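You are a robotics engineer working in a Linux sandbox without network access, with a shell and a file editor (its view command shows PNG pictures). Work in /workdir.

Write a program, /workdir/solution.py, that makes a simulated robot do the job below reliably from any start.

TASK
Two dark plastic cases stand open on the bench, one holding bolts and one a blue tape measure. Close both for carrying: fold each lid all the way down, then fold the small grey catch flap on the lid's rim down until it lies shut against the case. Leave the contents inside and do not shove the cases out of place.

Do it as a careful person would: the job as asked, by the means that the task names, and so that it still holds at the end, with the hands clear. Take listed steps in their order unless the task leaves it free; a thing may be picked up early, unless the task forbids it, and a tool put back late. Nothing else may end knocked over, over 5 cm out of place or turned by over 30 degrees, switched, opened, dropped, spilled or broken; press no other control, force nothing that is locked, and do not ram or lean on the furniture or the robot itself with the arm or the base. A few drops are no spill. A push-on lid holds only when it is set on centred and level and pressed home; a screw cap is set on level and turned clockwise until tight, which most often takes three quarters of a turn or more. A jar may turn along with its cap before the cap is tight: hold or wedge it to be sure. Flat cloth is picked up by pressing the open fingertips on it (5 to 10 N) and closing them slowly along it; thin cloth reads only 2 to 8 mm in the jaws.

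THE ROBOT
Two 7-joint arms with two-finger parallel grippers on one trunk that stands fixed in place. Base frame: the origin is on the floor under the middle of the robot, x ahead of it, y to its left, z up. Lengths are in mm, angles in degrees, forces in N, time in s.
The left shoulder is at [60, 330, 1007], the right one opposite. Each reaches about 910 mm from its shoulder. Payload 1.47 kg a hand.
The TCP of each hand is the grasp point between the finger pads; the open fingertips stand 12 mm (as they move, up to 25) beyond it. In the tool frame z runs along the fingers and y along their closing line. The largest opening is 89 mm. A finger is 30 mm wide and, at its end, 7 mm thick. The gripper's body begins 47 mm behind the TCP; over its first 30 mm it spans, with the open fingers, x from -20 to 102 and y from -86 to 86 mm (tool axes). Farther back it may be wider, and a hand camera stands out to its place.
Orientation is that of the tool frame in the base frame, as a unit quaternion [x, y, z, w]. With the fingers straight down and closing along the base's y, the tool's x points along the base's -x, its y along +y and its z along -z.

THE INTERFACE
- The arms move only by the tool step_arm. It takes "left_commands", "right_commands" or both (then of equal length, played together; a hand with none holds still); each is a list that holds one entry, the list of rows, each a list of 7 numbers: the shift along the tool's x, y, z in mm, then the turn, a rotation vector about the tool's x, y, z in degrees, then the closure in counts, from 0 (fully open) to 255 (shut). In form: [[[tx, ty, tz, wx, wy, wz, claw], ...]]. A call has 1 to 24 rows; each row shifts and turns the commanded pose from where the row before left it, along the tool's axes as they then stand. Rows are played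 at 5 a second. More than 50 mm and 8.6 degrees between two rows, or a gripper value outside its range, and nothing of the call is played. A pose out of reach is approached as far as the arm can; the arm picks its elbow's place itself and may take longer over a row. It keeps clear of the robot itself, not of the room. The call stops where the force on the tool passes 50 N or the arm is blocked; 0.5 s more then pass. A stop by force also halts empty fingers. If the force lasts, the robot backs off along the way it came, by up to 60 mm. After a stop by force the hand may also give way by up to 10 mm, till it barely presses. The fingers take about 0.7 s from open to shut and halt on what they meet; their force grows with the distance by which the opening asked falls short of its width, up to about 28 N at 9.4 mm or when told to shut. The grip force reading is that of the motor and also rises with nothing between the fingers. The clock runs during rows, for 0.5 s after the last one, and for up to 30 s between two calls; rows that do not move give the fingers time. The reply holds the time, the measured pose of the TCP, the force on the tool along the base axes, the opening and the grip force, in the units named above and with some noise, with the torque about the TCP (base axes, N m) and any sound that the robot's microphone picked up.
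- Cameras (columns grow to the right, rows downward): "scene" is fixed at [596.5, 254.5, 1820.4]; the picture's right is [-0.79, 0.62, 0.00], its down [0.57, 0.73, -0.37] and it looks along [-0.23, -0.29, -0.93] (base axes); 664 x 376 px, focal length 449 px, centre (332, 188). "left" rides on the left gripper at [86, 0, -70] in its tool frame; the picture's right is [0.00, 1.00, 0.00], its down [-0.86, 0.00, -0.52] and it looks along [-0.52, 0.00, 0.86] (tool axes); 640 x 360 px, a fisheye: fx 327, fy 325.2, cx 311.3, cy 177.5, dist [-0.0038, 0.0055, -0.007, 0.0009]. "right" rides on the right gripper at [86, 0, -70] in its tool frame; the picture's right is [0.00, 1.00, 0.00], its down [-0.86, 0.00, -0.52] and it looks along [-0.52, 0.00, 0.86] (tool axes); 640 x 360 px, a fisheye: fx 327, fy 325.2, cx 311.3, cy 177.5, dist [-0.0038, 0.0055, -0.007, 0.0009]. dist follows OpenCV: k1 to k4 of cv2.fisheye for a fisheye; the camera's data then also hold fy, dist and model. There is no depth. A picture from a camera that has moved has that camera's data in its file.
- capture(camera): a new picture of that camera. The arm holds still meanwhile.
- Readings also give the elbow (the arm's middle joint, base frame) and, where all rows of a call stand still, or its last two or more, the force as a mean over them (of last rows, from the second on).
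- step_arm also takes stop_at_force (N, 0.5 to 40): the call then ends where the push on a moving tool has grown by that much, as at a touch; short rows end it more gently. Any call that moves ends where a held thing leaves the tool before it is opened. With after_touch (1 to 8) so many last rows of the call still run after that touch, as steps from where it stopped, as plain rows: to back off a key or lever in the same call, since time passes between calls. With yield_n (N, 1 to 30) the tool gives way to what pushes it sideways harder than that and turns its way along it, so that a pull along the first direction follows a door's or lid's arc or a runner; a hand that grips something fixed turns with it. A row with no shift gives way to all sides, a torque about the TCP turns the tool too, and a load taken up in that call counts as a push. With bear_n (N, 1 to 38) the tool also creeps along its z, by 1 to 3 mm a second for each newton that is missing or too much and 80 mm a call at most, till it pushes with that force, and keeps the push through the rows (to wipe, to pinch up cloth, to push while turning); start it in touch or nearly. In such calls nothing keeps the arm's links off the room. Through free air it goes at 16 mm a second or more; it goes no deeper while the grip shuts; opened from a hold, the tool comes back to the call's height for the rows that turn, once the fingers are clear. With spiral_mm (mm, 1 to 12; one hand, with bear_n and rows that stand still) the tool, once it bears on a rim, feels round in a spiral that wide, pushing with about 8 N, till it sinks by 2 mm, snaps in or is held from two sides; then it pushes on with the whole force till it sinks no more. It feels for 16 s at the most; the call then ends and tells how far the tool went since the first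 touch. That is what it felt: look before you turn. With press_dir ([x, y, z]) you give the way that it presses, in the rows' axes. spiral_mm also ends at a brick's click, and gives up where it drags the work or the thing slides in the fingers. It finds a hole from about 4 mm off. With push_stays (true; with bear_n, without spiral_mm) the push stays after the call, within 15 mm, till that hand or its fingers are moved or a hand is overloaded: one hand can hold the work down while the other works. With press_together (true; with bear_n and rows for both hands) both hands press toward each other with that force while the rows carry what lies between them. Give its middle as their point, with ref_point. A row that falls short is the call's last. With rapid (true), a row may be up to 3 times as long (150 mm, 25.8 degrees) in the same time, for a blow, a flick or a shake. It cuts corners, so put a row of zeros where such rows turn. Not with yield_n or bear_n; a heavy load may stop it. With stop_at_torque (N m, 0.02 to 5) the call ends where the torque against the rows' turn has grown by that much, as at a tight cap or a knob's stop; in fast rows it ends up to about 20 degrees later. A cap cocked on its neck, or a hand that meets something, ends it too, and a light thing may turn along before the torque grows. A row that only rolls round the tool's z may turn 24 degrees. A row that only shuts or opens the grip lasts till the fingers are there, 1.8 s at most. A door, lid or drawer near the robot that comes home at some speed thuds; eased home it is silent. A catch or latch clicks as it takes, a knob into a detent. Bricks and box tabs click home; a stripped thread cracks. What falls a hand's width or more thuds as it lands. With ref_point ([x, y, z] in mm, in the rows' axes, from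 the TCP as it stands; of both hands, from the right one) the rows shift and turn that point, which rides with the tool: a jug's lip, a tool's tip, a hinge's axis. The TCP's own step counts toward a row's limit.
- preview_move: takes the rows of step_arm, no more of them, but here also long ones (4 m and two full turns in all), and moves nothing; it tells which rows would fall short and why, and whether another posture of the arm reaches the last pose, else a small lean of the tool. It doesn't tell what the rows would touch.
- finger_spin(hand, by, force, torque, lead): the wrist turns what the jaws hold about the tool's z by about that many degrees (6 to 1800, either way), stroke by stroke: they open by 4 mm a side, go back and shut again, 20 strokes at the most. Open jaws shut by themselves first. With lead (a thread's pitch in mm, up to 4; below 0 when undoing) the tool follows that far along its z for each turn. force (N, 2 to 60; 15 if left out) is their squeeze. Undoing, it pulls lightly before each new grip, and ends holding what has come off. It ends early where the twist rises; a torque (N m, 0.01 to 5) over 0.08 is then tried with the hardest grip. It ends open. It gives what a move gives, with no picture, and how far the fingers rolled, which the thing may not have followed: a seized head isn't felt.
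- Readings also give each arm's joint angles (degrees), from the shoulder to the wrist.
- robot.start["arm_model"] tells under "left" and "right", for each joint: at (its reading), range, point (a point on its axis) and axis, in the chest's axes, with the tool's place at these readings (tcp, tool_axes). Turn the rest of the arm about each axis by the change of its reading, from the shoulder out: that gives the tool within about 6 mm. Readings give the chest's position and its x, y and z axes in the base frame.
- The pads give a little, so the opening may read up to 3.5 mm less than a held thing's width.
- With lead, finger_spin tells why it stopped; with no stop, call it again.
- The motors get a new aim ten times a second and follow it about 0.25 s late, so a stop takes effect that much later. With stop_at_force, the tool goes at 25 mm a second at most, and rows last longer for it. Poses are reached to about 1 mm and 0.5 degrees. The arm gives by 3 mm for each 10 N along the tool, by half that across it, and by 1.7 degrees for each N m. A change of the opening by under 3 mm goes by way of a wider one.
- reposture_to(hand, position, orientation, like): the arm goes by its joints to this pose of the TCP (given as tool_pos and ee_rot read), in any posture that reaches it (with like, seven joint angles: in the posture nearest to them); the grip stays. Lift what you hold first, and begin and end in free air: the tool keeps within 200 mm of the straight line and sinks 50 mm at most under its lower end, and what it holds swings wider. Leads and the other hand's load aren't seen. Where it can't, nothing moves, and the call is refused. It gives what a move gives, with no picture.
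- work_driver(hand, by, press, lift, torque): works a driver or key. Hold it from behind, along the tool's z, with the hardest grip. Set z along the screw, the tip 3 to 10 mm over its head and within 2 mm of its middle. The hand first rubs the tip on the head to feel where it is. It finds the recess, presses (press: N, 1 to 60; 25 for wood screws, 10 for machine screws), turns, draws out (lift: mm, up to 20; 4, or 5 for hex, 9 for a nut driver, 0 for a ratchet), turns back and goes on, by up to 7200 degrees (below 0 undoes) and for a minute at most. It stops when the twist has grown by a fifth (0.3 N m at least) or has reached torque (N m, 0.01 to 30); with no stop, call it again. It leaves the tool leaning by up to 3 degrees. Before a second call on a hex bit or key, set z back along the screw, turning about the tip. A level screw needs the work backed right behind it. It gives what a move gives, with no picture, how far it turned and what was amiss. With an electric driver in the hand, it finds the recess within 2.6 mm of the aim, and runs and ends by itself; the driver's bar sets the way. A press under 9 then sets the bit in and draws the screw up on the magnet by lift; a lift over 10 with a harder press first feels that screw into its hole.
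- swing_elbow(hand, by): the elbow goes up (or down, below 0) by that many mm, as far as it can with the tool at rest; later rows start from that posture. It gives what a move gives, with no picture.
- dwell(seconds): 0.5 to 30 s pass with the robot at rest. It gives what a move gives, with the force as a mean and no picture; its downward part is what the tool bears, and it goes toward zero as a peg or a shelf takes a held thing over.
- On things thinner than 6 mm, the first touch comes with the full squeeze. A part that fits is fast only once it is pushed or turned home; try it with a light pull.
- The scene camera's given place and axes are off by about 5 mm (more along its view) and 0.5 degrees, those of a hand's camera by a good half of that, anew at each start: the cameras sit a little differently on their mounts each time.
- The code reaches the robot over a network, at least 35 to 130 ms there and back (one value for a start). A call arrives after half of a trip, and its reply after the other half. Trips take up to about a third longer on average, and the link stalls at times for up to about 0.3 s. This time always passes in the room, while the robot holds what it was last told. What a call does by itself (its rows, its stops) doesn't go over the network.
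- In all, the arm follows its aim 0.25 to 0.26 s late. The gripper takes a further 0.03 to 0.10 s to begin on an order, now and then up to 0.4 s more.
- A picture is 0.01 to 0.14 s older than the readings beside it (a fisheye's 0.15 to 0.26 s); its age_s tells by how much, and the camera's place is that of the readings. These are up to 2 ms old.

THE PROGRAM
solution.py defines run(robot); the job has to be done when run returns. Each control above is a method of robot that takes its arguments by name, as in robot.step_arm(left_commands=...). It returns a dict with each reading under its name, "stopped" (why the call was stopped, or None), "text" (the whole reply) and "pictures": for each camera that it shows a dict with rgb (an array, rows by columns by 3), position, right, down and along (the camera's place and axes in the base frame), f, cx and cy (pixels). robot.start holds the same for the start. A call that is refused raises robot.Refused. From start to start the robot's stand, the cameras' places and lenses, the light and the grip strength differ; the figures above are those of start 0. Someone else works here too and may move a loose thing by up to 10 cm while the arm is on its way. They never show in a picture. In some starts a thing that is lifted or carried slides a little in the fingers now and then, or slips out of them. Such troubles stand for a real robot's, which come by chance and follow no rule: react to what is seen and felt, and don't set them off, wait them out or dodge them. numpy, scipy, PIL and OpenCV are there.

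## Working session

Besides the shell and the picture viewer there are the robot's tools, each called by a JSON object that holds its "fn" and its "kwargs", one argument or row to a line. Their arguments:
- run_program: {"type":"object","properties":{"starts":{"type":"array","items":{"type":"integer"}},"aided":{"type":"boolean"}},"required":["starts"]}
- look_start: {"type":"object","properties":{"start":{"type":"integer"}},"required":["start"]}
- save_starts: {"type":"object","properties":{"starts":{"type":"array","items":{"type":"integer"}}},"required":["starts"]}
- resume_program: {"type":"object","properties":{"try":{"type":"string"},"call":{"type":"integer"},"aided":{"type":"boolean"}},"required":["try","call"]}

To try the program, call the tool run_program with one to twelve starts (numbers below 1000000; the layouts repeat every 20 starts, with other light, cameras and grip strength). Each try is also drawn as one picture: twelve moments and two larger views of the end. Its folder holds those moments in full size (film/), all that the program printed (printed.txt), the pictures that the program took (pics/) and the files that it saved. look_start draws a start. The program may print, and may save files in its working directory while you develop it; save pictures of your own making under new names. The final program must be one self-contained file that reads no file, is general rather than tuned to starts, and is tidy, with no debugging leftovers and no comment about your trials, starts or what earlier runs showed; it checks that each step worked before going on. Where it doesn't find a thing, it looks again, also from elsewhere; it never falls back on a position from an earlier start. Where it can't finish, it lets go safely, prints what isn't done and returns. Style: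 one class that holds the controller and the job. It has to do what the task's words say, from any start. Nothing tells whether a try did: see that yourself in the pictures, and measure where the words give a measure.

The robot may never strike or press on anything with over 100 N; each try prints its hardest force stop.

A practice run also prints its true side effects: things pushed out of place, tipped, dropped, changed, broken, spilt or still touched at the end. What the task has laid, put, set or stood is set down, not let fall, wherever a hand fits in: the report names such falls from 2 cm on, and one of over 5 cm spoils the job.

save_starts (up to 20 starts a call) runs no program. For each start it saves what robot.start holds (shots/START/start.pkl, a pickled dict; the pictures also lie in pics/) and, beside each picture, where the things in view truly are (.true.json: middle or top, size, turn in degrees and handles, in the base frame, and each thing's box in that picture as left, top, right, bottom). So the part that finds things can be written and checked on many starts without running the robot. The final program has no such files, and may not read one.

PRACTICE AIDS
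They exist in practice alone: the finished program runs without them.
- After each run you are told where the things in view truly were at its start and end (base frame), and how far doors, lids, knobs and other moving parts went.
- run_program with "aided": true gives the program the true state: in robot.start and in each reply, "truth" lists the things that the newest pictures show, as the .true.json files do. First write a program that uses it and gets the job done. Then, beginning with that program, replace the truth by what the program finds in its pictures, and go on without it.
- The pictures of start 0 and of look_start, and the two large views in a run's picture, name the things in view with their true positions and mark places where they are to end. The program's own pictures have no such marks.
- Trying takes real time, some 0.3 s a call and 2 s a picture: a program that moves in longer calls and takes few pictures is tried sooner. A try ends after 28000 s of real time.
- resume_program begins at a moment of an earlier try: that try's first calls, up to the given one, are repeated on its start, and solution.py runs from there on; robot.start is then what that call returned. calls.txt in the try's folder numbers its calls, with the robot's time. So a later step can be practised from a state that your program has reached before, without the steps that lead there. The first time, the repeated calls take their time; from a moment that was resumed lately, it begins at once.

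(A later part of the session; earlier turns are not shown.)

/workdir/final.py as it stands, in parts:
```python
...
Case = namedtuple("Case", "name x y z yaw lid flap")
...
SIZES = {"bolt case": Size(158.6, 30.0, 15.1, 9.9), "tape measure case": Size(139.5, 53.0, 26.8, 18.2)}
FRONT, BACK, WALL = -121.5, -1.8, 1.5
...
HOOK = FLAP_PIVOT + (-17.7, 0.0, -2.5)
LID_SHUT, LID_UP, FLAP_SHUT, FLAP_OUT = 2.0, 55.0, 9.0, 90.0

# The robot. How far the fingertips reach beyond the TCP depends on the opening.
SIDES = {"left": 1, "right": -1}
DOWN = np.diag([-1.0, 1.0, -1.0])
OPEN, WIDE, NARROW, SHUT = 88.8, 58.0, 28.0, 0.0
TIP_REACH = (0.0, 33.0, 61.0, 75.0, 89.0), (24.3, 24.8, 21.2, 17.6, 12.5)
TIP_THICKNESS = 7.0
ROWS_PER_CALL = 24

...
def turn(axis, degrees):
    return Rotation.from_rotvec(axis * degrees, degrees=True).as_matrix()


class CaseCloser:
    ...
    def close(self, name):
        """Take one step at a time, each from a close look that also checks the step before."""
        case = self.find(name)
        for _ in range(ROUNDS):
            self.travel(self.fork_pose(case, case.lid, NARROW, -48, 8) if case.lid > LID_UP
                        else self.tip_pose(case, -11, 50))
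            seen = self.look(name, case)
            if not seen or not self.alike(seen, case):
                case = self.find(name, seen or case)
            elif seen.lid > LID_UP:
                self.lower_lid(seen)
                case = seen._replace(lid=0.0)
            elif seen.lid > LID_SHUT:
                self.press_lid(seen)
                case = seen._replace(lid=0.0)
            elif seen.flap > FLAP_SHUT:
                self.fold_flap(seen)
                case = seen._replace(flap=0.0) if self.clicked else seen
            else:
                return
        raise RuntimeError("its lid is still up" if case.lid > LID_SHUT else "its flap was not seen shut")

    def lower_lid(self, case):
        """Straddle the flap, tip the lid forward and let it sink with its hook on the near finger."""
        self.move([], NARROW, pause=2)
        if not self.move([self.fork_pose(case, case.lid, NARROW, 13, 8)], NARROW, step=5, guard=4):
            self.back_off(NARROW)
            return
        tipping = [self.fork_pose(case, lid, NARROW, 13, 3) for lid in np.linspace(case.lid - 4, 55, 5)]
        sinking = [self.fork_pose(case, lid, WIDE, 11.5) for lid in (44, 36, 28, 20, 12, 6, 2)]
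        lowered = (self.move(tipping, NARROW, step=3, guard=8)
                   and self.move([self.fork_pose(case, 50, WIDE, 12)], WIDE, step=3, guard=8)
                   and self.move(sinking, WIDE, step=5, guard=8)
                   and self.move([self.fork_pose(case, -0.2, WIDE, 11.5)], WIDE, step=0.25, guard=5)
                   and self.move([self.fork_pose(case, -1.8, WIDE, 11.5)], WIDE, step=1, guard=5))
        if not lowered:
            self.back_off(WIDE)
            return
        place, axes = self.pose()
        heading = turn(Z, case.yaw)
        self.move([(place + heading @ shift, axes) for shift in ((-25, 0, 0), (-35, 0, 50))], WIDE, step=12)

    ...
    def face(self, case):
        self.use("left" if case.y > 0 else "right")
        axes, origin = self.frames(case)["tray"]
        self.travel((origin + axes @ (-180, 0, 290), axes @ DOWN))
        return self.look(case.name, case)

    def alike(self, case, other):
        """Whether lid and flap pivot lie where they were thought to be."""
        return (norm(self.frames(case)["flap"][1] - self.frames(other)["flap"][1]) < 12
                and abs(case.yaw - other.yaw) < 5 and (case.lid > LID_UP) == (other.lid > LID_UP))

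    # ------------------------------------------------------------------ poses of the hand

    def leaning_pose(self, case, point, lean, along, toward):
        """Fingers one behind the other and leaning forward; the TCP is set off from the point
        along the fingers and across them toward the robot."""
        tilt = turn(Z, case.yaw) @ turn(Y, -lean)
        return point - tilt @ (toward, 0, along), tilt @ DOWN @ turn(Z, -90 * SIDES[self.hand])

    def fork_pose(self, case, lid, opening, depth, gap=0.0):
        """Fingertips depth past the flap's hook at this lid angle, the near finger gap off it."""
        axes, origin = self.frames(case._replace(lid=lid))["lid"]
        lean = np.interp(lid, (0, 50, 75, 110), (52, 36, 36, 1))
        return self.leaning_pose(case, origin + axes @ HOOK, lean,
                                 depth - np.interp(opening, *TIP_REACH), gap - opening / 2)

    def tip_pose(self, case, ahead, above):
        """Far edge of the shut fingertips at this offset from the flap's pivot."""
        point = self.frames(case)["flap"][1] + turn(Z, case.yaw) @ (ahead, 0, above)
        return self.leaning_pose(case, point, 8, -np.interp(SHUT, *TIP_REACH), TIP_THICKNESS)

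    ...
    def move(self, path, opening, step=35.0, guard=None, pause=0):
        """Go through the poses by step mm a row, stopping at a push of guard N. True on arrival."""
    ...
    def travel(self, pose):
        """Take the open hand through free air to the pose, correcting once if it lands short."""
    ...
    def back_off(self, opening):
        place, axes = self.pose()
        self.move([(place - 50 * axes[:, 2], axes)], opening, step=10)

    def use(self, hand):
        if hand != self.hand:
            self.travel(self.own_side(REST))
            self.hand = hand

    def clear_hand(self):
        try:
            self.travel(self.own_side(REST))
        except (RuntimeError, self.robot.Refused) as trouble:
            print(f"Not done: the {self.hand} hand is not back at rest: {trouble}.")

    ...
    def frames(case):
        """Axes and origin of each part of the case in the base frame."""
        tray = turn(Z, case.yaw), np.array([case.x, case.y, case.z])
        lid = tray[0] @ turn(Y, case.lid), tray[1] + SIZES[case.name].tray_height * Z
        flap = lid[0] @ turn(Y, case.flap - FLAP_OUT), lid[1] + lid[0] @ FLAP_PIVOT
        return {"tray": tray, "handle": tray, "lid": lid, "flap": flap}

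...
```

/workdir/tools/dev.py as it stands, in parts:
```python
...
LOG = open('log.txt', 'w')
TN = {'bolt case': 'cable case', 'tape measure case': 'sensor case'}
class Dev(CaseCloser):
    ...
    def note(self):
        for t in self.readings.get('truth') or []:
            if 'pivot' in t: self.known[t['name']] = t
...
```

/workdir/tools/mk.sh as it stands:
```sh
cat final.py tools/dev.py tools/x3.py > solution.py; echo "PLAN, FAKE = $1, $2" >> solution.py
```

{"fn": "run_program", "kwargs": {
  "starts": [3],
  "aided": true
}}

```text
start 3: the program ran to its end; ended at 102 s after 48 calls; force stops 0; side effects: back case was pushed out of place; far case was pushed out of place; picture: runs/020_start3/film.png
truly, at the start (base frame, mm): cable case lid middle [586.0, 200.0, 992.0], turned to 73.9 degrees (shut 0.0, open 110.0); cable case catch middle [564.0, 200.0, 1061.0], turned to 90.0 degrees (shut 0.0, open 90.0); sensor case lid middle [615.0, -50.0, 1018.0], turned to 74.0 degrees (shut 0.0, open 110.0); sensor case catch middle [584.0, -50.0, 1084.0], turned to 90.0 degrees (shut 0.0, open 90.0); ten-millimetre bolt middle [500.0, 200.0, 913.0], turned -90.0 degrees; ten-millimetre bolt middle [530.0, 200.0, 913.0], turned -90.0 degrees; cable case middle [518.0, 200.0, 917.0], turned -90.0 degrees; ten-millimetre bolt middle [560.0, 200.0, 913.0], turned -90.0 degrees; charger case catch middle [715.0, 295.0, 1197.0], turned to -0.0 degrees (shut 0.0, open 90.0); tape measure middle [550.0, -50.0, 937.0], turned -90.0 degrees; sensor case middle [538.0, -50.0, 928.0], turned -90.0 degrees; bit case catch middle [714.0, -91.0, 1258.0], turned to -0.0 degrees (shut 0.0, open 90.0); copper wire reel middle [500.0, -268.0, 932.0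], turned -90.0 degrees; charger case middle [768.0, 295.0, 1184.0], turned -90.0 degrees; charger case lid middle [780.0, 295.0, 1212.0], turned to -0.0 degrees (shut 0.0, open 110.0)
truly, at the end (base frame, mm): cable case lid middle [632.0, 201.0, 941.0], turned to -0.0 degrees (shut 0.0, open 110.0); cable case catch middle [566.0, 200.0, 928.0], turned to -0.0 degrees (shut 0.0, open 90.0); sensor case lid middle [751.0, -51.0, 1004.0], turned to 110.0 degrees (shut 0.0, open 110.0); sensor case catch middle [766.0, -51.0, 1075.0], turned to 90.0 degrees (shut 0.0, open 90.0); copper wire reel middle [500.0, -268.0, 932.0], turned -90.0 degrees; socket set case catch middle [714.0, -259.0, 1262.0], turned to -0.0 degrees (shut 0.0, open 90.0); charger case catch middle [715.0, 295.0, 1197.0], turned to -0.0 degrees (shut 0.0, open 90.0); bit case catch middle [714.0, -91.0, 1258.0], turned to -0.0 degrees (shut 0.0, open 90.0); socket set case middle [768.0, -259.0, 1249.0], turned -90.0 degrees
truly, parts that move: cable case lid turns from 0 (shut) to 110 (open) degrees: 73.9 at the start, -0 to 73.9 on the way, -0 at the end; cable case catch turns from 0 (shut) to 90 (open) degrees: 90 at the start, -0 to 90 on the way, -0 at the end; sensor case lid turns from 0 (shut) to 110 (open) degrees: 74 at the start, 74 to 110 on the way, 110 at the end; sensor case catch turns from 0 (shut) to 90 (open) degrees: 90 at the start, 90 to 90 on the way, 90 at the end; charger case catch turns from 0 (shut) to 90 (open) degrees: -0 at the start, -0 to -0 on the way, -0 at the end; bit case catch turns from 0 (shut) to 90 (open) degrees: -0 at the start, -0 to -0 on the way, -0 at the end; charger case lid turns from 0 (shut) to 110 (open) degrees: -0 at the start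, -0 to -0 on the way, -0 at the end; bit case lid turns from 0 (shut) to 110 (open) degrees: -0 at the start, -0 to -0 on the way, -0 at the end
The bolt case is closed and its catch is shut.
Not done: the tape measure case is not closed and latched: the right hand could not get to [769.0, -51.0, 1160.0].
```

```bash
cd /workdir && cut -c1-190 runs/020_start3/log.txt
```

```text
  t=1.8 l ok=1 p=[330, 280, 1249] off=[-0.5, 0.0, -0.8] F=[0.8, 0.7, 0.1] w=89.0  
  t=4.0 r ok=1 p=[329, -280, 1250] off=[-1.3, -0.3, 0.1] F=[0.7, -0.5, -0.5] w=89.0  
  t=5.1 r ok=1 p=[331, -280, 1250] off=[0.8, 0.4, 0.2] F=[0.5, -0.1, -1.2] w=89.0  
  t=8.9 l ok=1 p=[375, 201, 1058] off=[-0.9, 0.8, 0.2] F=[-0.1, 0.2, 0.2] w=89.0  
  t=10.7 l ok=1 p=[424, 199, 978] off=[-1.3, -1.0, 0.4] F=[0.3, -0.5, 0.4] w=0.0  
  t=12.4 l ok=1 p=[443, 200, 941] off=[2.2, -0.2, -0.4] F=[0.4, 0.2, 0.1] w=0.0  
  t=18.8 l ok=1 p=[545, 200, 941] off=[1.0, 0.2, 0.3] F=[-1.8, 0.6, 0.3] w=0.0  
  t=22.7 l ok=1 p=[357, 200, 1098] off=[1.5, 0.0, 0.0] F=[-0.1, 0.1, -0.2] w=0.0  ['heard: thud']
  t=26.5 l ok=1 p=[330, 280, 1249] off=[-0.5, -0.4, -0.6] F=[0.2, -0.2, -0.2] w=88.9  
  t=27.7 l ok=1 p=[330, 280, 1249] off=[-0.5, -0.4, -0.6] F=[-0.1, -0.2, 0.3] w=88.9  
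  t=31.5 r ok=1 p=[396, -50, 1081] off=[0.2, 0.5, -0.2] F=[-0.3, 0.2, 0.1] w=89.0  
  t=33.2 r ok=1 p=[446, -50, 1000] off=[0.3, 0.2, -1.3] F=[0.1, 0.0, -0.2] w=0.1  
  t=34.8 r ok=1 p=[461, -50, 965] off=[0.4, 0.3, 0.7] F=[-0.4, 0.3, 0.2] w=0.1  
  t=41.1 r ok=1 p=[564, -50, 962] off=[0.3, -0.1, -1.6] F=[-1.1, 0.5, -0.8] w=0.1  
  t=45.1 r ok=1 p=[375, -52, 1122] off=[-0.7, -1.5, 1.1] F=[0.2, -0.8, 0.3] w=0.1  
  t=48.9 r ok=1 p=[331, -278, 1251] off=[1.2, 1.9, 0.8] F=[0.0, -0.1, 0.5] w=88.4  
--- dragged
  t=50.0 l ok=1 p=[330, 280, 1251] off=[0.1, 0.5, 0.7] F=[-0.3, -0.2, -0.2] w=88.9  
  t=51.4 r ok=1 p=[330, -280, 1250] off=[-0.1, 0.2, 0.3] F=[0.0, -0.5, 0.5] w=88.4  
  t=52.5 r ok=1 p=[330, -280, 1250] off=[-0.2, 0.3, 0.3] F=[1.2, 0.1, 0.8] w=88.4  
  t=53.7 l ok=1 p=[329, 280, 1250] off=[-0.9, 0.1, -0.2] F=[-0.6, -0.4, -0.8] w=88.9  
LOOK left bolt [692.3, 199.7, 896.2, 0.0, -0.1, 90.0] 0.83 true [692.0, 201.0, 930.0] yaw 0.6 lid -0.0 flap 90.0 mount [ 85.2   0.4 -68.4] 0.59
  t=58.5 l ok=1 p=[512, 198, 1186] off=[-0.5, -1.5, 0.2] F=[-0.4, -0.4, 0.3] w=88.9  
LOOK left bolt [690.2, 201.5, 900.0, 0.4, -0.1, 90.0] 0.82 true [692.0, 201.0, 930.0] yaw 0.6 lid -0.0 flap 90.0 mount [ 85.1   0.6 -68.4] 0.67
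  t=63.1 l ok=1 p=[545, 200, 1009] off=[1.0, -0.3, -1.1] F=[0.1, -0.6, -0.5] w=88.9  
LOOK left bolt [691.9, 200.6, 899.4, 0.3, 0.3, 90.0] 0.74 true [692.0, 201.0, 930.0] yaw 0.6 lid -0.0 flap 90.0 mount [ 85.2   0.6 -68.2] 0.79
--- stale press
  t=65.5 l ok=1 p=[545, 200, 1009] off= F=[-0.6, 0.6, 0.1] w=0.2  
  t=66.9 l ok=1 p=[585, 200, 1005] off=[0.6, -0.0, 0.7] F=[-0.2, 0.2, -0.5] w=0.2  
  t=71.5 l ok=1 p=[582, 201, 969] off=[0.1, 1.0, 3.8] F=[-0.7, -0.6, 3.7] w=0.2  
  t=73.1 l ok=1 p=[575, 201, 1016] off=[-0.3, 0.4, -2.5] F=[0.6, 0.5, 0.8] w=0.2  
  t=74.3 l ok=1 p=[546, 200, 1009] off=[0.4, 0.0, -0.7] F=[0.7, 0.1, 0.5] w=88.2  
LOOK left bolt [692.1, 201.1, 899.6, 0.4, 0.3, 90.0] 0.75 true [692.0, 201.0, 930.0] yaw 0.6 lid -0.0 flap 90.0 mount [ 85.3   0.7 -68.2] 0.79
  t=76.9 l ok=1 p=[546, 200, 1009] off= F=[0.5, -0.6, 0.4] w=0.0  
  t=78.2 l ok=1 p=[545, 200, 975] off=[-2.1, -0.4, 0.3] F=[0.4, -0.4, -0.2] w=0.0  
  t=82.0 l ok=1 p=[548, 200, 943] off=[1.6, -0.4, -0.8] F=[0.4, -0.3, 0.4] w=0.0  ['heard: click']
  t=84.2 l ok=1 p=[545, 201, 1011] off=[-0.8, 0.8, 0.6] F=[-1.3, 0.1, 1.1] w=0.0  
  t=85.4 l ok=1 p=[546, 199, 1010] off=[0.2, -0.8, -0.9] F=[0.5, 0.1, -0.4] w=89.0  
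LOOK left bolt [693.8, 201.3, 899.2, 0.5, 0.3, 0.0] 0.72 true [694.0, 201.0, 930.0] yaw 0.6 lid -0.0 flap -0.0 mount [ 85.3   0.7 -68.2] 0.79
  t=89.9 l ok=1 p=[329, 281, 1248] off=[-1.0, 1.3, -1.5] F=[-0.4, 1.0, -0.1] w=89.0  
  t=91.0 l ok=1 p=[331, 280, 1251] off=[0.7, 0.1, 1.2] F=[0.2, -0.5, 0.0] w=89.0  
LOOK left tape [708.0, -49.6, 899.4, -0.5, 27.0, 2.0] 0.63 true [711.0, -51.0, 953.0] yaw -0.0 lid 110.0 flap 90.0 mount [ 85.3   0.7 -68.2] 0.79
  t=93.9 l ok=1 p=[330, 280, 1250] off=[0.3, 0.0, 0.0] F=[0.0, 0.4, 0.5] w=89.0  
  t=96.7 r ok=1 p=[529, -50, 1190] off=[0.8, -1.6, 0.1] F=[0.0, -0.4, 1.1] w=88.4  
LOOK right tape [712.7, -51.1, 900.9, -0.2, 109.5, 86.0] 0.82 true [711.0, -51.0, 953.0] yaw -0.0 lid 110.0 flap 90.0 mount [ 88.4   0.2 -71.4] 0.77
  t=98.5 r ok=0 p=[554, -49, 1184] off=[-214.3, 2.1, 23.9] F=[0.5, 0.2, -0.2] w=88.4  ['right hand out of reach, approached as far as the arm can: row 2 (row 2: the arm is stretc']
  t=99.2 r ok=0 p=[555, -50, 1183] off=[-213.6, 1.4, 23.0] F=[-0.1, 0.0, 0.1] w=88.4  ['right hand out of reach, approached as far as the arm can: row 1 (row 1: the arm is stretc']
  t=102.4 r ok=1 p=[328, -282, 1250] off=[-1.6, -1.5, -0.2] F=[-0.1, -0.3, 1.5] w=88.4  
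```

View /workdir/runs/020_start3/film.png

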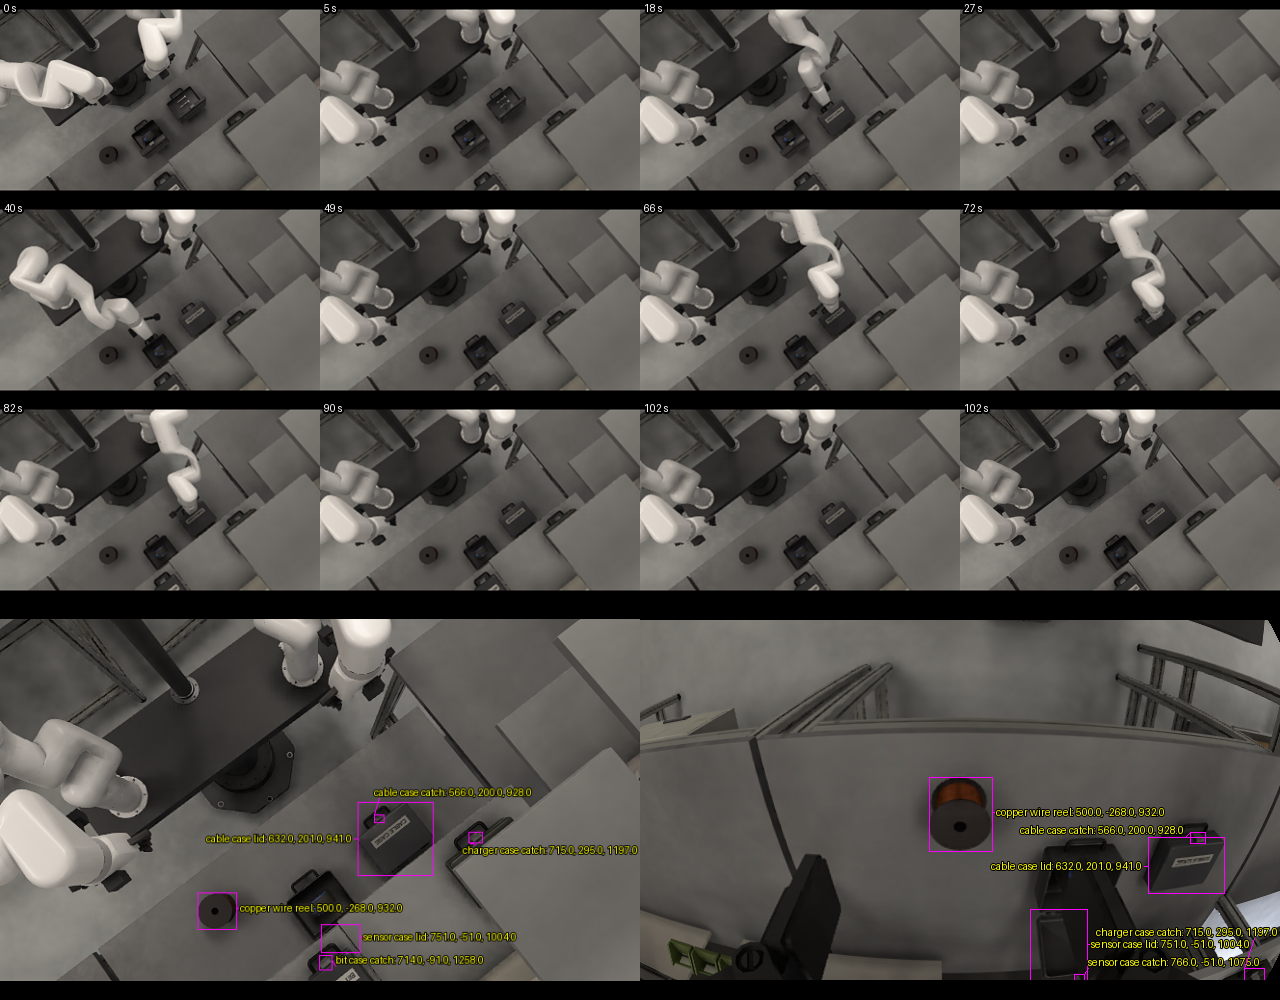

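```bash
cd /workdir && cp final.py tools/final_v1.py && python3 - <<'EOF'
s = open('final.py').read()
def rep(a, b):
    global s
    assert s.count(a) == 1, a
    s = s.replace(a, b)

rep("LID_SHUT, LID_UP, FLAP_SHUT, FLAP_OUT = 2.0, 55.0, 9.0, 90.0\n",
    "LID_SHUT, LID_UP, LID_BALANCED, LID_BACK = 2.0, 55.0, 76.0, 85.0\nFLAP_SHUT, FLAP_OUT = 9.0, 90.0\n")
rep("TIP_THICKNESS = 7.0\n", "TIP_THICKNESS, FINGER_WIDTH = 7.0, 30.0\n")
rep('''            self.travel(self.fork_pose(case, case.lid, NARROW, -48, 8) if case.lid > LID_UP
                        else self.tip_pose(case, -11, 50))
''', '''            self.travel(self.ready_pose(case))
''')
rep('''            elif seen.lid > LID_UP:
                self.lower_lid(seen)
''', '''            elif seen.lid > LID_BACK:
                self.raise_lid(seen)
                case = seen._replace(lid=LID_BALANCED)
            elif seen.lid > LID_UP:
                self.lower_lid(seen)
''')
rep('''    def lower_lid(self, case):
''', '''    def raise_lid(self, case):
        """Reach over a lid that leans back, on both sides of its flap, and pull it upright."""
        reaching = [self.rake_pose(case, case.lid, depth, 8) for depth in (-30, 12)]
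        pulling = [self.rake_pose(case, lid, 12, 0) for lid in np.linspace(case.lid, LID_BALANCED, 5)]
        leaving = [self.rake_pose(case, LID_BALANCED, depth, 12) for depth in (12, -50)]
        if not (self.move(reaching, WIDE, step=5, guard=4) and self.move(pulling, WIDE, step=2, guard=8)
                and self.move(leaving, WIDE, step=5, guard=4)):
            self.back_off(WIDE)

    def lower_lid(self, case):
''')
rep('''        axes, origin = self.frames(case)["tray"]
        self.travel((origin + axes @ (-180, 0, 290), axes @ DOWN))
''', '''        self.travel(self.front_pose(case))
''')
rep('''    def leaning_pose(self, case, point, lean, along, toward):
        """Fingers one behind the other and leaning forward; the TCP is set off from the point
        along the fingers and across them toward the robot."""
        tilt = turn(Z, case.yaw) @ turn(Y, -lean)
        return point - tilt @ (toward, 0, along), tilt @ DOWN @ turn(Z, -90 * SIDES[self.hand])
''', '''    def front_pose(self, case):
        axes, origin = self.frames(case)["tray"]
        return origin + axes @ (-180, 0, 290), axes @ DOWN

    def ready_pose(self, case):
        """Where the hand looks at the case before its next step."""
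        if case.lid > LID_BACK:
            return self.front_pose(case)
        return self.fork_pose(case, case.lid, NARROW, -48, 8) if case.lid > LID_UP else self.tip_pose(case, -11, 50)

    def leaning_pose(self, case, point, lean, along, toward, roll=90):
        """Fingers leaning forward, one behind the other or, with no roll, side by side. The TCP is
        set off from the point along the fingers and across them toward the robot."""
        tilt = turn(Z, case.yaw) @ turn(Y, -lean)
        return point - tilt @ (toward, 0, along), tilt @ DOWN @ turn(Z, -roll * SIDES[self.hand])

    def rake_pose(self, case, lid, depth, gap):
        """Both fingertips depth past the lid's outer edge at this lid angle, and gap behind it."""
        axes, origin = self.frames(case._replace(lid=lid))["lid"]
        return self.leaning_pose(case, origin + axes @ (FRONT, 0, SIZES[case.name].lid_height), 40,
                                 depth - np.interp(WIDE, *TIP_REACH), -gap - FINGER_WIDTH / 2, roll=0)
''')
rep("lean = np.interp(lid, (0, 50, 75, 110), (52, 36, 36, 1))", "lean = np.interp(lid, (0, 50, 75, LID_BACK), (52, 36, 36, 26))")
rep('''        return (norm(self.frames(case)["flap"][1] - self.frames(other)["flap"][1]) < 12
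                and abs(case.yaw - other.yaw) < 5 and (case.lid > LID_UP) == (other.lid > LID_UP))
''', '''        return (norm(self.frames(case)["flap"][1] - self.frames(other)["flap"][1]) < 12
                and abs(case.yaw - other.yaw) < 5
                and all((case.lid > limit) == (other.lid > limit) for limit in (LID_UP, LID_BACK)))
''')
open('final.py', 'w').write(s)
EOF
cat > tools/x5.py <<'EOF'

class X5(Dev):
    def tip_back(self, name):
        t = self.known[TN[name] + ' lid']; c = Case(name, t['pivot'][0], t['pivot'][1], 900., 0., 74., 90.)
        self.use('left' if name[0] == 'b' else 'right')
        def P(lid, off):
            a, o = self.frames(c._replace(lid=lid))['lid']
            return self.leaning_pose(c, o + a @ (-105, 0, SIZES[name].lid_height - off), 55, -24.3, 0)
        self.travel(P(74, 90)); self.move([P(74, 60)], SHUT, pause=3); self.move([P(74, 8), P(85, 6), P(98, 6)], SHUT, step=4)
        self.move([P(80, 60), P(74, 90)], SHUT, step=15); self.clear_hand()
    def before(self):
        for self.hand in SIDES: self.clear_hand()
        for name in SIZES: self.tip_back(name)
        print('--- dragged', file=LOG)
def run(robot):
    d = X5(robot); d.note(); d.before()
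    try: d.run()
    finally: pickle.dump(d.data, open('data.pkl', 'wb'))
EOF
cat final.py tools/dev.py tools/x5.py > solution.py; python3 -c "import ast;ast.parse(open('solution.py').read())"
```

```text
(no output)
```

{"fn": "run_program", "kwargs": {
  "starts": [3],
  "aided": true
}}

```text
start 3: the program ran to its end; ended at 216 s after 84 calls; force stops 0; side effects: none; picture: runs/021_start3/film.png
truly, at the start (base frame, mm): cable case lid middle [586.0, 200.0, 992.0], turned to 73.9 degrees (shut 0.0, open 110.0); cable case catch middle [564.0, 200.0, 1061.0], turned to 90.0 degrees (shut 0.0, open 90.0); sensor case lid middle [615.0, -50.0, 1018.0], turned to 74.0 degrees (shut 0.0, open 110.0); sensor case catch middle [584.0, -50.0, 1084.0], turned to 90.0 degrees (shut 0.0, open 90.0); ten-millimetre bolt middle [500.0, 200.0, 913.0], turned -90.0 degrees; ten-millimetre bolt middle [530.0, 200.0, 913.0], turned -90.0 degrees; cable case middle [518.0, 200.0, 917.0], turned -90.0 degrees; ten-millimetre bolt middle [560.0, 200.0, 913.0], turned -90.0 degrees; charger case catch middle [715.0, 295.0, 1197.0], turned to -0.0 degrees (shut 0.0, open 90.0); tape measure middle [550.0, -50.0, 937.0], turned -90.0 degrees; sensor case middle [538.0, -50.0, 928.0], turned -90.0 degrees; bit case catch middle [714.0, -91.0, 1258.0], turned to -0.0 degrees (shut 0.0, open 90.0); copper wire reel middle [500.0, -268.0, 932.0], turned -90.0 degrees; charger case middle [768.0, 295.0, 1184.0], turned -90.0 degrees; charger case lid middle [780.0, 295.0, 1212.0], turned to -0.0 degrees (shut 0.0, open 110.0)
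truly, at the end (base frame, mm): cable case lid middle [534.0, 200.0, 941.0], turned to -0.0 degrees (shut 0.0, open 110.0); cable case catch middle [468.0, 200.0, 928.0], turned to -0.0 degrees (shut 0.0, open 90.0); sensor case lid middle [551.0, -50.0, 973.0], turned to -0.0 degrees (shut 0.0, open 110.0); sensor case catch middle [485.0, -50.0, 951.0], turned to 0.1 degrees (shut 0.0, open 90.0); copper wire reel middle [500.0, -268.0, 932.0], turned -90.0 degrees; socket set case catch middle [714.0, -259.0, 1262.0], turned to -0.0 degrees (shut 0.0, open 90.0); charger case catch middle [715.0, 295.0, 1197.0], turned to -0.0 degrees (shut 0.0, open 90.0); cable case middle [522.0, 200.0, 917.0], turned -90.0 degrees; bit case catch middle [714.0, -91.0, 1258.0], turned to -0.0 degrees (shut 0.0, open 90.0); socket set case middle [768.0, -259.0, 1249.0], turned -90.0 degrees; tape measure middle [551.0, -50.0, 937.0], turned -90.0 degrees
truly, parts that move: cable case lid turns from 0 (shut) to 110 (open) degrees: 73.9 at the start, -0 to 110 on the way, -0 at the end; cable case catch turns from 0 (shut) to 90 (open) degrees: 90 at the start, -0 to 90 on the way, -0 at the end; sensor case lid turns from 0 (shut) to 110 (open) degrees: 74 at the start, -0 to 110 on the way, -0 at the end; sensor case catch turns from 0 (shut) to 90 (open) degrees: 90 at the start, 0.1 to 90 on the way, 0.1 at the end; charger case catch turns from 0 (shut) to 90 (open) degrees: -0 at the start, -0 to -0 on the way, -0 at the end; bit case catch turns from 0 (shut) to 90 (open) degrees: -0 at the start, -0 to -0 on the way, -0 at the end; charger case lid turns from 0 (shut) to 110 (open) degrees: -0 at the start, -0 to -0 on the way, -0 at the end; bit case lid turns from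 0 (shut) to 110 (open) degrees: -0 at the start, -0 to -0 on the way, -0 at the end
The bolt case is closed and its catch is shut.
The tape measure case is closed and its catch is shut.
```

```bash
cd /workdir && sed -n '/--- dragged/,$p' runs/021_start3/log.txt | sed -E 's/ mount.*//' | cut -c1-150
```

```text
--- dragged
  t=43.7 l ok=1 p=[329, 280, 1249] off=[-1.0, 0.5, -0.6] F=[-0.3, 0.1, -0.1] w=88.8  
  t=44.9 r ok=1 p=[330, -280, 1250] off=[0.1, -0.2, 0.2] F=[0.2, -0.1, -0.2] w=88.4  
  t=46.0 r ok=1 p=[330, -280, 1250] off=[0.2, -0.1, 0.3] F=[-0.3, 0.3, -0.3] w=88.4  
  t=47.2 l ok=1 p=[330, 280, 1250] off=[0.0, 0.4, 0.0] F=[1.0, 0.0, -0.5] w=88.8  
LOOK left bolt [591.1, 200.2, 899.0, 0.1, 107.2, 90.0] 0.82 true [592.0, 200.0, 930.0] yaw -0.0 lid 110.0 flap 90.0
  t=51.4 l ok=1 p=[410, 202, 1188] off=[-1.0, 2.2, -0.9] F=[0.3, -0.6, 0.2] w=88.8  
LOOK left bolt [591.0, 199.9, 899.5, -0.2, 107.5, 86.0] 0.8 true [592.0, 200.0, 930.0] yaw -0.0 lid 110.0 flap 90.0
  t=53.9 l ok=1 p=[411, 199, 1190] off=[0.2, -1.3, 0.5] F=[-0.1, -0.5, 0.9] w=88.8  
LOOK left bolt [591.3, 199.8, 898.2, -0.2, 109.1, 82.0] 0.8 true [592.0, 200.0, 930.0] yaw -0.0 lid 110.0 flap 90.0
  t=68.0 l ok=1 p=[657, 199, 1059] off=[-0.2, -0.7, -1.5] F=[-0.7, -0.4, -0.3] w=58.6  
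  t=77.1 l ok=1 p=[582, 200, 1066] off=[0.4, -0.0, -0.3] F=[0.3, 0.3, 0.3] w=58.6  
  t=80.8 l ok=1 p=[551, 200, 1122] off=[0.0, -0.1, 0.5] F=[-0.1, 0.1, -0.1] w=58.6  
  t=84.4 l ok=1 p=[524, 200, 1130] off=[-0.3, 0.0, -0.3] F=[0.3, 0.4, 0.1] w=88.8  
LOOK left bolt [591.9, 199.3, 899.7, -0.4, 75.2, 90.0] 0.68 true [592.0, 200.0, 930.0] yaw -0.0 lid 75.0 flap 90.0
  t=89.0 l ok=1 p=[524, 200, 1130] off= F=[-0.2, -0.2, -0.3] w=27.5  
  t=92.0 l ok=1 p=[557, 200, 1083] off=[-0.4, 0.8, 1.1] F=[-0.6, -0.3, -0.3] w=27.5  
  t=96.2 l ok=1 p=[516, 200, 1065] off=[0.4, 0.1, -0.2] F=[0.2, -0.5, 0.2] w=27.5  
  t=97.2 l ok=1 p=[521, 200, 1066] off=[-0.8, -0.1, -0.6] F=[0.0, -1.1, -0.2] w=58.3  
  t=103.5 l ok=1 p=[460, 199, 968] off=[-0.0, -0.8, 0.3] F=[-0.3, 0.4, -0.5] w=58.8  
  t=108.9 l ok=1 p=[459, 200, 963] off=[-0.3, -0.2, 0.5] F=[0.4, -0.2, -0.8] w=58.4  
  t=110.5 l ok=1 p=[458, 200, 958] off=[-0.6, 0.0, -0.5] F=[0.5, -0.9, 0.7] w=58.4  
  t=112.6 l ok=1 p=[424, 199, 1008] off=[0.2, -1.4, 0.0] F=[-0.1, -1.1, -0.4] w=58.4  
  t=115.0 l ok=1 p=[446, 201, 1010] off=[0.6, 0.7, 0.7] F=[0.1, 0.5, 0.1] w=88.5  
LOOK left bolt [594.6, 200.2, 899.3, -0.1, 0.2, 90.0] 0.74 true [594.0, 200.0, 930.0] yaw -0.0 lid -0.0 flap 90.0
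  t=117.5 l ok=1 p=[446, 201, 1010] off= F=[0.0, -0.4, 0.9] w=0.2  
  t=119.0 l ok=1 p=[448, 200, 974] off=[-0.9, -0.0, -0.3] F=[-0.1, 0.2, 0.7] w=0.2  
  t=122.8 l ok=1 p=[450, 201, 943] off=[0.6, 0.2, 0.4] F=[0.6, -0.5, -0.2] w=0.2  ['heard: click']
  t=124.9 l ok=1 p=[448, 200, 1009] off=[-0.3, -0.0, -0.6] F=[-0.6, 0.3, 0.2] w=0.2  
  t=126.1 l ok=1 p=[449, 201, 1010] off=[0.8, 0.1, 0.4] F=[0.4, 0.3, 0.6] w=88.9  
LOOK left bolt [595.6, 200.2, 899.2, -0.2, 0.3, 0.0] 0.68 true [595.0, 200.0, 930.0] yaw -0.0 lid -0.0 flap -0.0
  t=132.3 l ok=1 p=[330, 280, 1248] off=[-0.4, 0.3, -2.2] F=[0.4, 0.8, -0.2] w=88.9  
  t=133.5 l ok=1 p=[330, 280, 1250] off=[0.5, -0.5, 0.4] F=[0.3, -0.3, 0.2] w=88.9  
LOOK left tape [611.5, -51.7, 897.2, 0.1, 110.9, 86.0] 0.83 true [612.0, -50.0, 953.0] yaw -0.0 lid 110.0 flap 90.0
  t=136.8 l ok=1 p=[329, 281, 1250] off=[-0.7, 0.8, 0.3] F=[0.4, 0.0, 0.2] w=88.9  
  t=139.4 r ok=1 p=[434, -53, 1186] off=[2.0, -0.9, -0.9] F=[-0.3, 0.3, 0.6] w=88.4  
LOOK right tape [613.0, -51.3, 900.8, -0.2, 108.0, 88.0] 0.83 true [612.0, -50.0, 953.0] yaw -0.0 lid 110.0 flap 90.0
  t=141.6 r ok=1 p=[433, -50, 1190] off=[-0.4, 0.0, -0.4] F=[-1.0, -0.3, 0.6] w=88.4  
LOOK right tape [613.1, -51.2, 900.5, -0.1, 108.3, 88.0] 0.81 true [612.0, -50.0, 953.0] yaw -0.0 lid 110.0 flap 90.0
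  t=155.9 r ok=1 p=[687, -52, 1083] off=[-0.8, -0.8, 0.5] F=[-0.7, -0.4, -0.7] w=58.4  
  t=165.0 r ok=1 p=[615, -51, 1095] off=[-0.5, 0.4, 0.5] F=[0.8, -0.7, -0.3] w=58.3  
  t=168.8 r ok=1 p=[585, -51, 1150] off=[0.7, 0.1, 0.3] F=[0.3, 0.6, 0.5] w=58.3  
  t=172.3 r ok=1 p=[545, -52, 1157] off=[-0.9, -0.8, 0.8] F=[-0.7, 0.8, -0.1] w=88.5  
LOOK right tape [611.0, -50.3, 900.2, -0.2, 76.8, 90.0] 0.87 true [612.0, -50.0, 953.0] yaw -0.0 lid 76.5 flap 90.0
  t=174.7 r ok=1 p=[545, -52, 1157] off= F=[0.3, -0.2, 0.9] w=28.4  
  t=177.8 r ok=1 p=[581, -50, 1106] off=[-0.2, -0.3, -0.2] F=[-0.9, -1.0, 0.4] w=28.4  
  t=182.0 r ok=1 p=[534, -49, 1089] off=[-0.4, 0.9, 0.3] F=[-0.7, 1.0, 0.8] w=28.4  
  t=183.2 r ok=1 p=[540, -50, 1090] off=[-0.2, -0.3, -0.2] F=[0.4, -0.2, 1.0] w=58.5  
  t=189.5 r ok=1 p=[478, -50, 992] off=[-0.7, -0.4, 0.2] F=[-0.3, 0.7, -0.5] w=58.5  
  t=194.7 r ok=1 p=[480, -50, 985] off=[1.3, 0.3, -0.9] F=[-0.8, 0.1, -0.5] w=58.5  
  t=196.1 r ok=1 p=[478, -50, 982] off=[0.3, -0.6, -0.1] F=[0.7, -0.1, -0.2] w=58.5  
  t=198.2 r ok=1 p=[443, -50, 1034] off=[-0.8, 0.3, 1.5] F=[-0.4, -0.9, 0.2] w=58.5  
  t=200.6 r ok=1 p=[466, -49, 1033] off=[1.1, 0.7, -0.7] F=[-0.1, 1.5, -1.0] w=88.9  
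LOOK right tape [612.4, -50.1, 899.6, -0.3, 0.2, 90.0] 0.81 true [613.0, -50.0, 953.0] yaw -0.0 lid -0.0 flap 90.0
  t=203.2 r ok=1 p=[466, -49, 1033] off= F=[-0.3, -0.6, 1.2] w=0.0  
  t=204.5 r ok=1 p=[466, -50, 997] off=[-0.6, -0.3, -0.4] F=[0.4, -1.2, -0.8] w=0.0  
  t=208.3 r ok=1 p=[467, -49, 966] off=[-0.1, -0.1, -0.3] F=[0.4, 0.9, -0.2] w=0.0  ['heard: click']
  t=210.5 r ok=1 p=[467, -51, 1035] off=[0.5, -1.4, 1.6] F=[-0.1, 0.1, 0.0] w=0.0  
  t=211.6 r ok=1 p=[466, -49, 1032] off=[-0.0, 0.3, -1.2] F=[-0.5, 0.0, 0.0] w=88.4  
LOOK right tape [612.5, -50.2, 900.0, -0.3, 0.3, 2.0] 0.82 true [613.0, -50.0, 953.0] yaw -0.0 lid -0.0 flap 0.1
  t=216.3 r ok=1 p=[329, -281, 1249] off=[-1.3, -1.4, -0.6] F=[-0.2, -0.5, -0.3] w=88.4  
```

View /workdir/runs/021_start3/film.png

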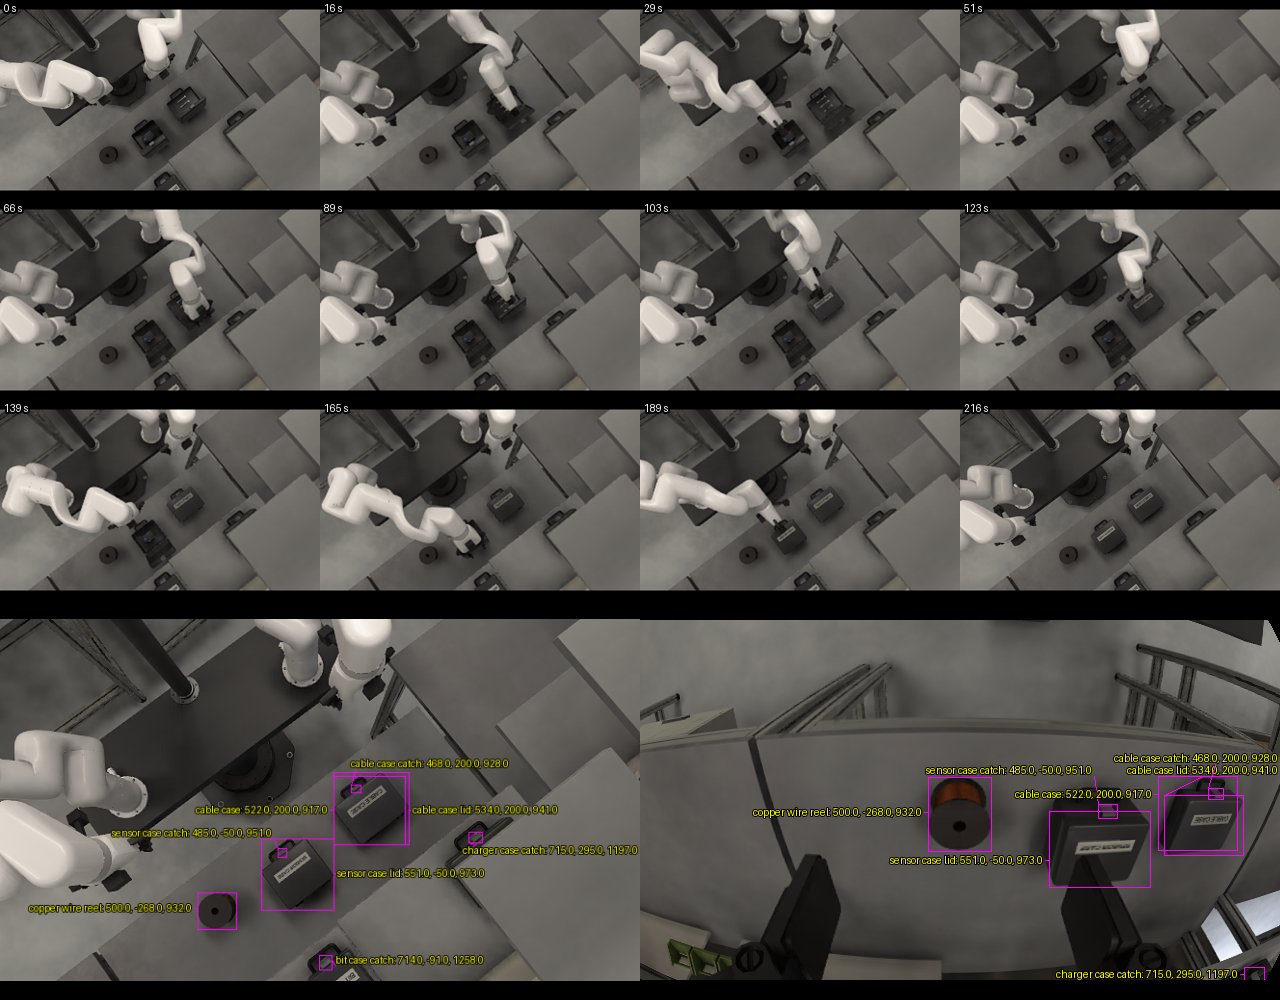

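```bash
cd /workdir && cat final.py tools/dev.py tools/x4.py > solution.py; echo "DX, PRESS = 95, 0" >> solution.py
```

```text
(no output)
```

{"fn": "run_program", "kwargs": {
  "starts": [3],
  "aided": true
}}

```text
start 3: the program ran to its end; ended at 190 s after 85 calls; force stops 0; side effects: back case was pushed out of place; far case was pushed out of place; picture: runs/022_start3/film.png
truly, at the start (base frame, mm): cable case lid middle [586.0, 200.0, 992.0], turned to 73.9 degrees (shut 0.0, open 110.0); cable case catch middle [564.0, 200.0, 1061.0], turned to 90.0 degrees (shut 0.0, open 90.0); sensor case lid middle [615.0, -50.0, 1018.0], turned to 74.0 degrees (shut 0.0, open 110.0); sensor case catch middle [584.0, -50.0, 1084.0], turned to 90.0 degrees (shut 0.0, open 90.0); ten-millimetre bolt middle [500.0, 200.0, 913.0], turned -90.0 degrees; ten-millimetre bolt middle [530.0, 200.0, 913.0], turned -90.0 degrees; cable case middle [518.0, 200.0, 917.0], turned -90.0 degrees; ten-millimetre bolt middle [560.0, 200.0, 913.0], turned -90.0 degrees; charger case catch middle [715.0, 295.0, 1197.0], turned to -0.0 degrees (shut 0.0, open 90.0); tape measure middle [550.0, -50.0, 937.0], turned -90.0 degrees; sensor case middle [538.0, -50.0, 928.0], turned -90.0 degrees; bit case catch middle [714.0, -91.0, 1258.0], turned to -0.0 degrees (shut 0.0, open 90.0); copper wire reel middle [500.0, -268.0, 932.0], turned -90.0 degrees; charger case middle [768.0, 295.0, 1184.0], turned -90.0 degrees; charger case lid middle [780.0, 295.0, 1212.0], turned to -0.0 degrees (shut 0.0, open 110.0)
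truly, at the end (base frame, mm): cable case lid middle [630.0, 200.0, 941.0], turned to -0.0 degrees (shut 0.0, open 110.0); cable case catch middle [564.0, 199.0, 928.0], turned to -0.0 degrees (shut 0.0, open 90.0); sensor case lid middle [751.0, -51.0, 1004.0], turned to 110.0 degrees (shut 0.0, open 110.0); sensor case catch middle [766.0, -51.0, 1075.0], turned to 90.0 degrees (shut 0.0, open 90.0); copper wire reel middle [500.0, -268.0, 932.0], turned -90.0 degrees; socket set case catch middle [714.0, -259.0, 1262.0], turned to -0.0 degrees (shut 0.0, open 90.0); charger case catch middle [715.0, 295.0, 1197.0], turned to -0.0 degrees (shut 0.0, open 90.0); bit case catch middle [714.0, -91.0, 1258.0], turned to -0.0 degrees (shut 0.0, open 90.0); socket set case middle [768.0, -259.0, 1249.0], turned -90.0 degrees
truly, parts that move: cable case lid turns from 0 (shut) to 110 (open) degrees: 73.9 at the start, -0 to 73.9 on the way, -0 at the end; cable case catch turns from 0 (shut) to 90 (open) degrees: 90 at the start, -0 to 90 on the way, -0 at the end; sensor case lid turns from 0 (shut) to 110 (open) degrees: 74 at the start, 74 to 110 on the way, 110 at the end; sensor case catch turns from 0 (shut) to 90 (open) degrees: 90 at the start, 90 to 90 on the way, 90 at the end; charger case catch turns from 0 (shut) to 90 (open) degrees: -0 at the start, -0 to -0 on the way, -0 at the end; bit case catch turns from 0 (shut) to 90 (open) degrees: -0 at the start, -0 to -0 on the way, -0 at the end; charger case lid turns from 0 (shut) to 110 (open) degrees: -0 at the start, -0 to -0 on the way, -0 at the end; bit case lid turns from 0 (shut) to 110 (open) degrees: -0 at the start, -0 to -0 on the way, -0 at the end
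The bolt case is closed and its catch is shut.
Not done: the tape measure case is not closed and latched: its lid is still up.
```

```bash
cd /workdir && sed -n '/--- dragged/,$p' runs/022_start3/log.txt | sed -E 's/ mount.*//' | cut -c1-200 | tail -n +16 | head -24
```

```text
LOOK left bolt [692.0, 200.7, 899.6, 0.5, 0.2, 2.0] 0.72 true [692.0, 201.0, 930.0] yaw 0.6 lid -0.0 flap -0.0
  t=78.2 l ok=1 p=[330, 280, 1250] off=[0.2, -0.2, -0.3] F=[-0.5, 0.0, 0.1] w=88.3  
  t=79.4 l ok=1 p=[330, 280, 1251] off=[-0.5, 0.3, 0.6] F=[1.7, 0.3, -0.1] w=88.3  
LOOK left tape [707.7, -50.1, 899.7, -0.6, 27.0, 2.0] 0.63 true [711.0, -51.0, 953.0] yaw -0.0 lid 110.0 flap 90.0
  t=82.6 l ok=1 p=[330, 280, 1250] off=[-0.4, 0.4, -0.5] F=[0.3, 0.3, -0.4] w=88.3  
  t=85.4 r ok=1 p=[528, -48, 1188] off=[0.0, -0.1, -1.2] F=[0.1, 0.2, 0.5] w=88.8  
LOOK right tape [712.5, -52.0, 900.2, 0.0, 109.3, 82.0] 0.82 true [711.0, -51.0, 953.0] yaw -0.0 lid 110.0 flap 90.0
  t=87.5 r ok=1 p=[532, -52, 1190] off=[-0.3, -0.3, -0.4] F=[-0.2, 0.3, -0.1] w=88.8  
LOOK right tape [712.3, -51.7, 899.2, 0.1, 109.0, 84.0] 0.83 true [711.0, -51.0, 953.0] yaw -0.0 lid 110.0 flap 90.0
  t=95.6 r ok=0 p=[664, -52, 1146] off=[-124.7, -0.7, 65.2] F=[0.7, -0.5, -1.3] w=58.4 stopped in row 6 (right hand): the force on the tool changed 
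  t=97.2 r ok=1 p=[643, -52, 1190] off=[-0.9, 0.5, -1.4] F=[0.9, 0.1, 0.2] w=59.0  
  t=100.7 r ok=1 p=[643, -52, 1153] off=[-2.2, -0.1, -1.4] F=[-5.2, 0.9, -3.1] w=87.5  
LOOK right tape [710.1, -50.7, 899.3, 0.1, 109.5, 18.0] 0.79 true [711.0, -51.0, 953.0] yaw -0.0 lid 110.0 flap 90.0
  t=105.5 r ok=1 p=[533, -53, 1192] off=[2.9, -1.4, 2.6] F=[0.2, 0.6, -0.3] w=88.7  
LOOK right tape [712.6, -50.5, 898.5, 0.4, 109.6, 84.0] 0.81 true [711.0, -51.0, 953.0] yaw -0.0 lid 110.0 flap 90.0
  t=107.5 r ok=1 p=[532, -52, 1189] off=[-0.4, -0.0, 0.5] F=[-0.1, 0.0, 0.0] w=88.4  
LOOK right tape [712.4, -52.0, 899.1, 0.0, 109.1, 84.0] 0.83 true [711.0, -51.0, 953.0] yaw -0.0 lid 110.0 flap 90.0
  t=115.5 r ok=0 p=[663, -51, 1147] off=[-126.1, 0.9, 66.9] F=[0.5, -0.7, 0.1] w=58.3 stopped in row 6 (right hand): the force on the tool changed 
  t=117.0 r ok=1 p=[642, -50, 1192] off=[-1.3, 0.5, -0.8] F=[0.3, -0.2, -0.6] w=58.8  
  t=120.6 r ok=1 p=[644, -50, 1152] off=[-1.1, 2.4, -3.1] F=[-4.1, 2.3, -3.6] w=87.2  
LOOK right tape [710.1, -51.0, 898.9, 0.2, 109.7, 84.0] 0.77 true [711.0, -51.0, 953.0] yaw -0.0 lid 110.0 flap 90.0
  t=125.3 r ok=1 p=[532, -54, 1191] off=[1.8, -2.8, 2.5] F=[-0.9, -1.0, 0.3] w=88.4  
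LOOK right tape [712.0, -51.9, 900.2, -0.0, 108.8, 82.0] 0.83 true [711.0, -51.0, 953.0] yaw -0.0 lid 110.0 flap 90.0
  t=127.4 r ok=1 p=[532, -52, 1190] off=[0.2, 0.1, -0.1] F=[0.1, -1.0, 1.0] w=88.4  
```

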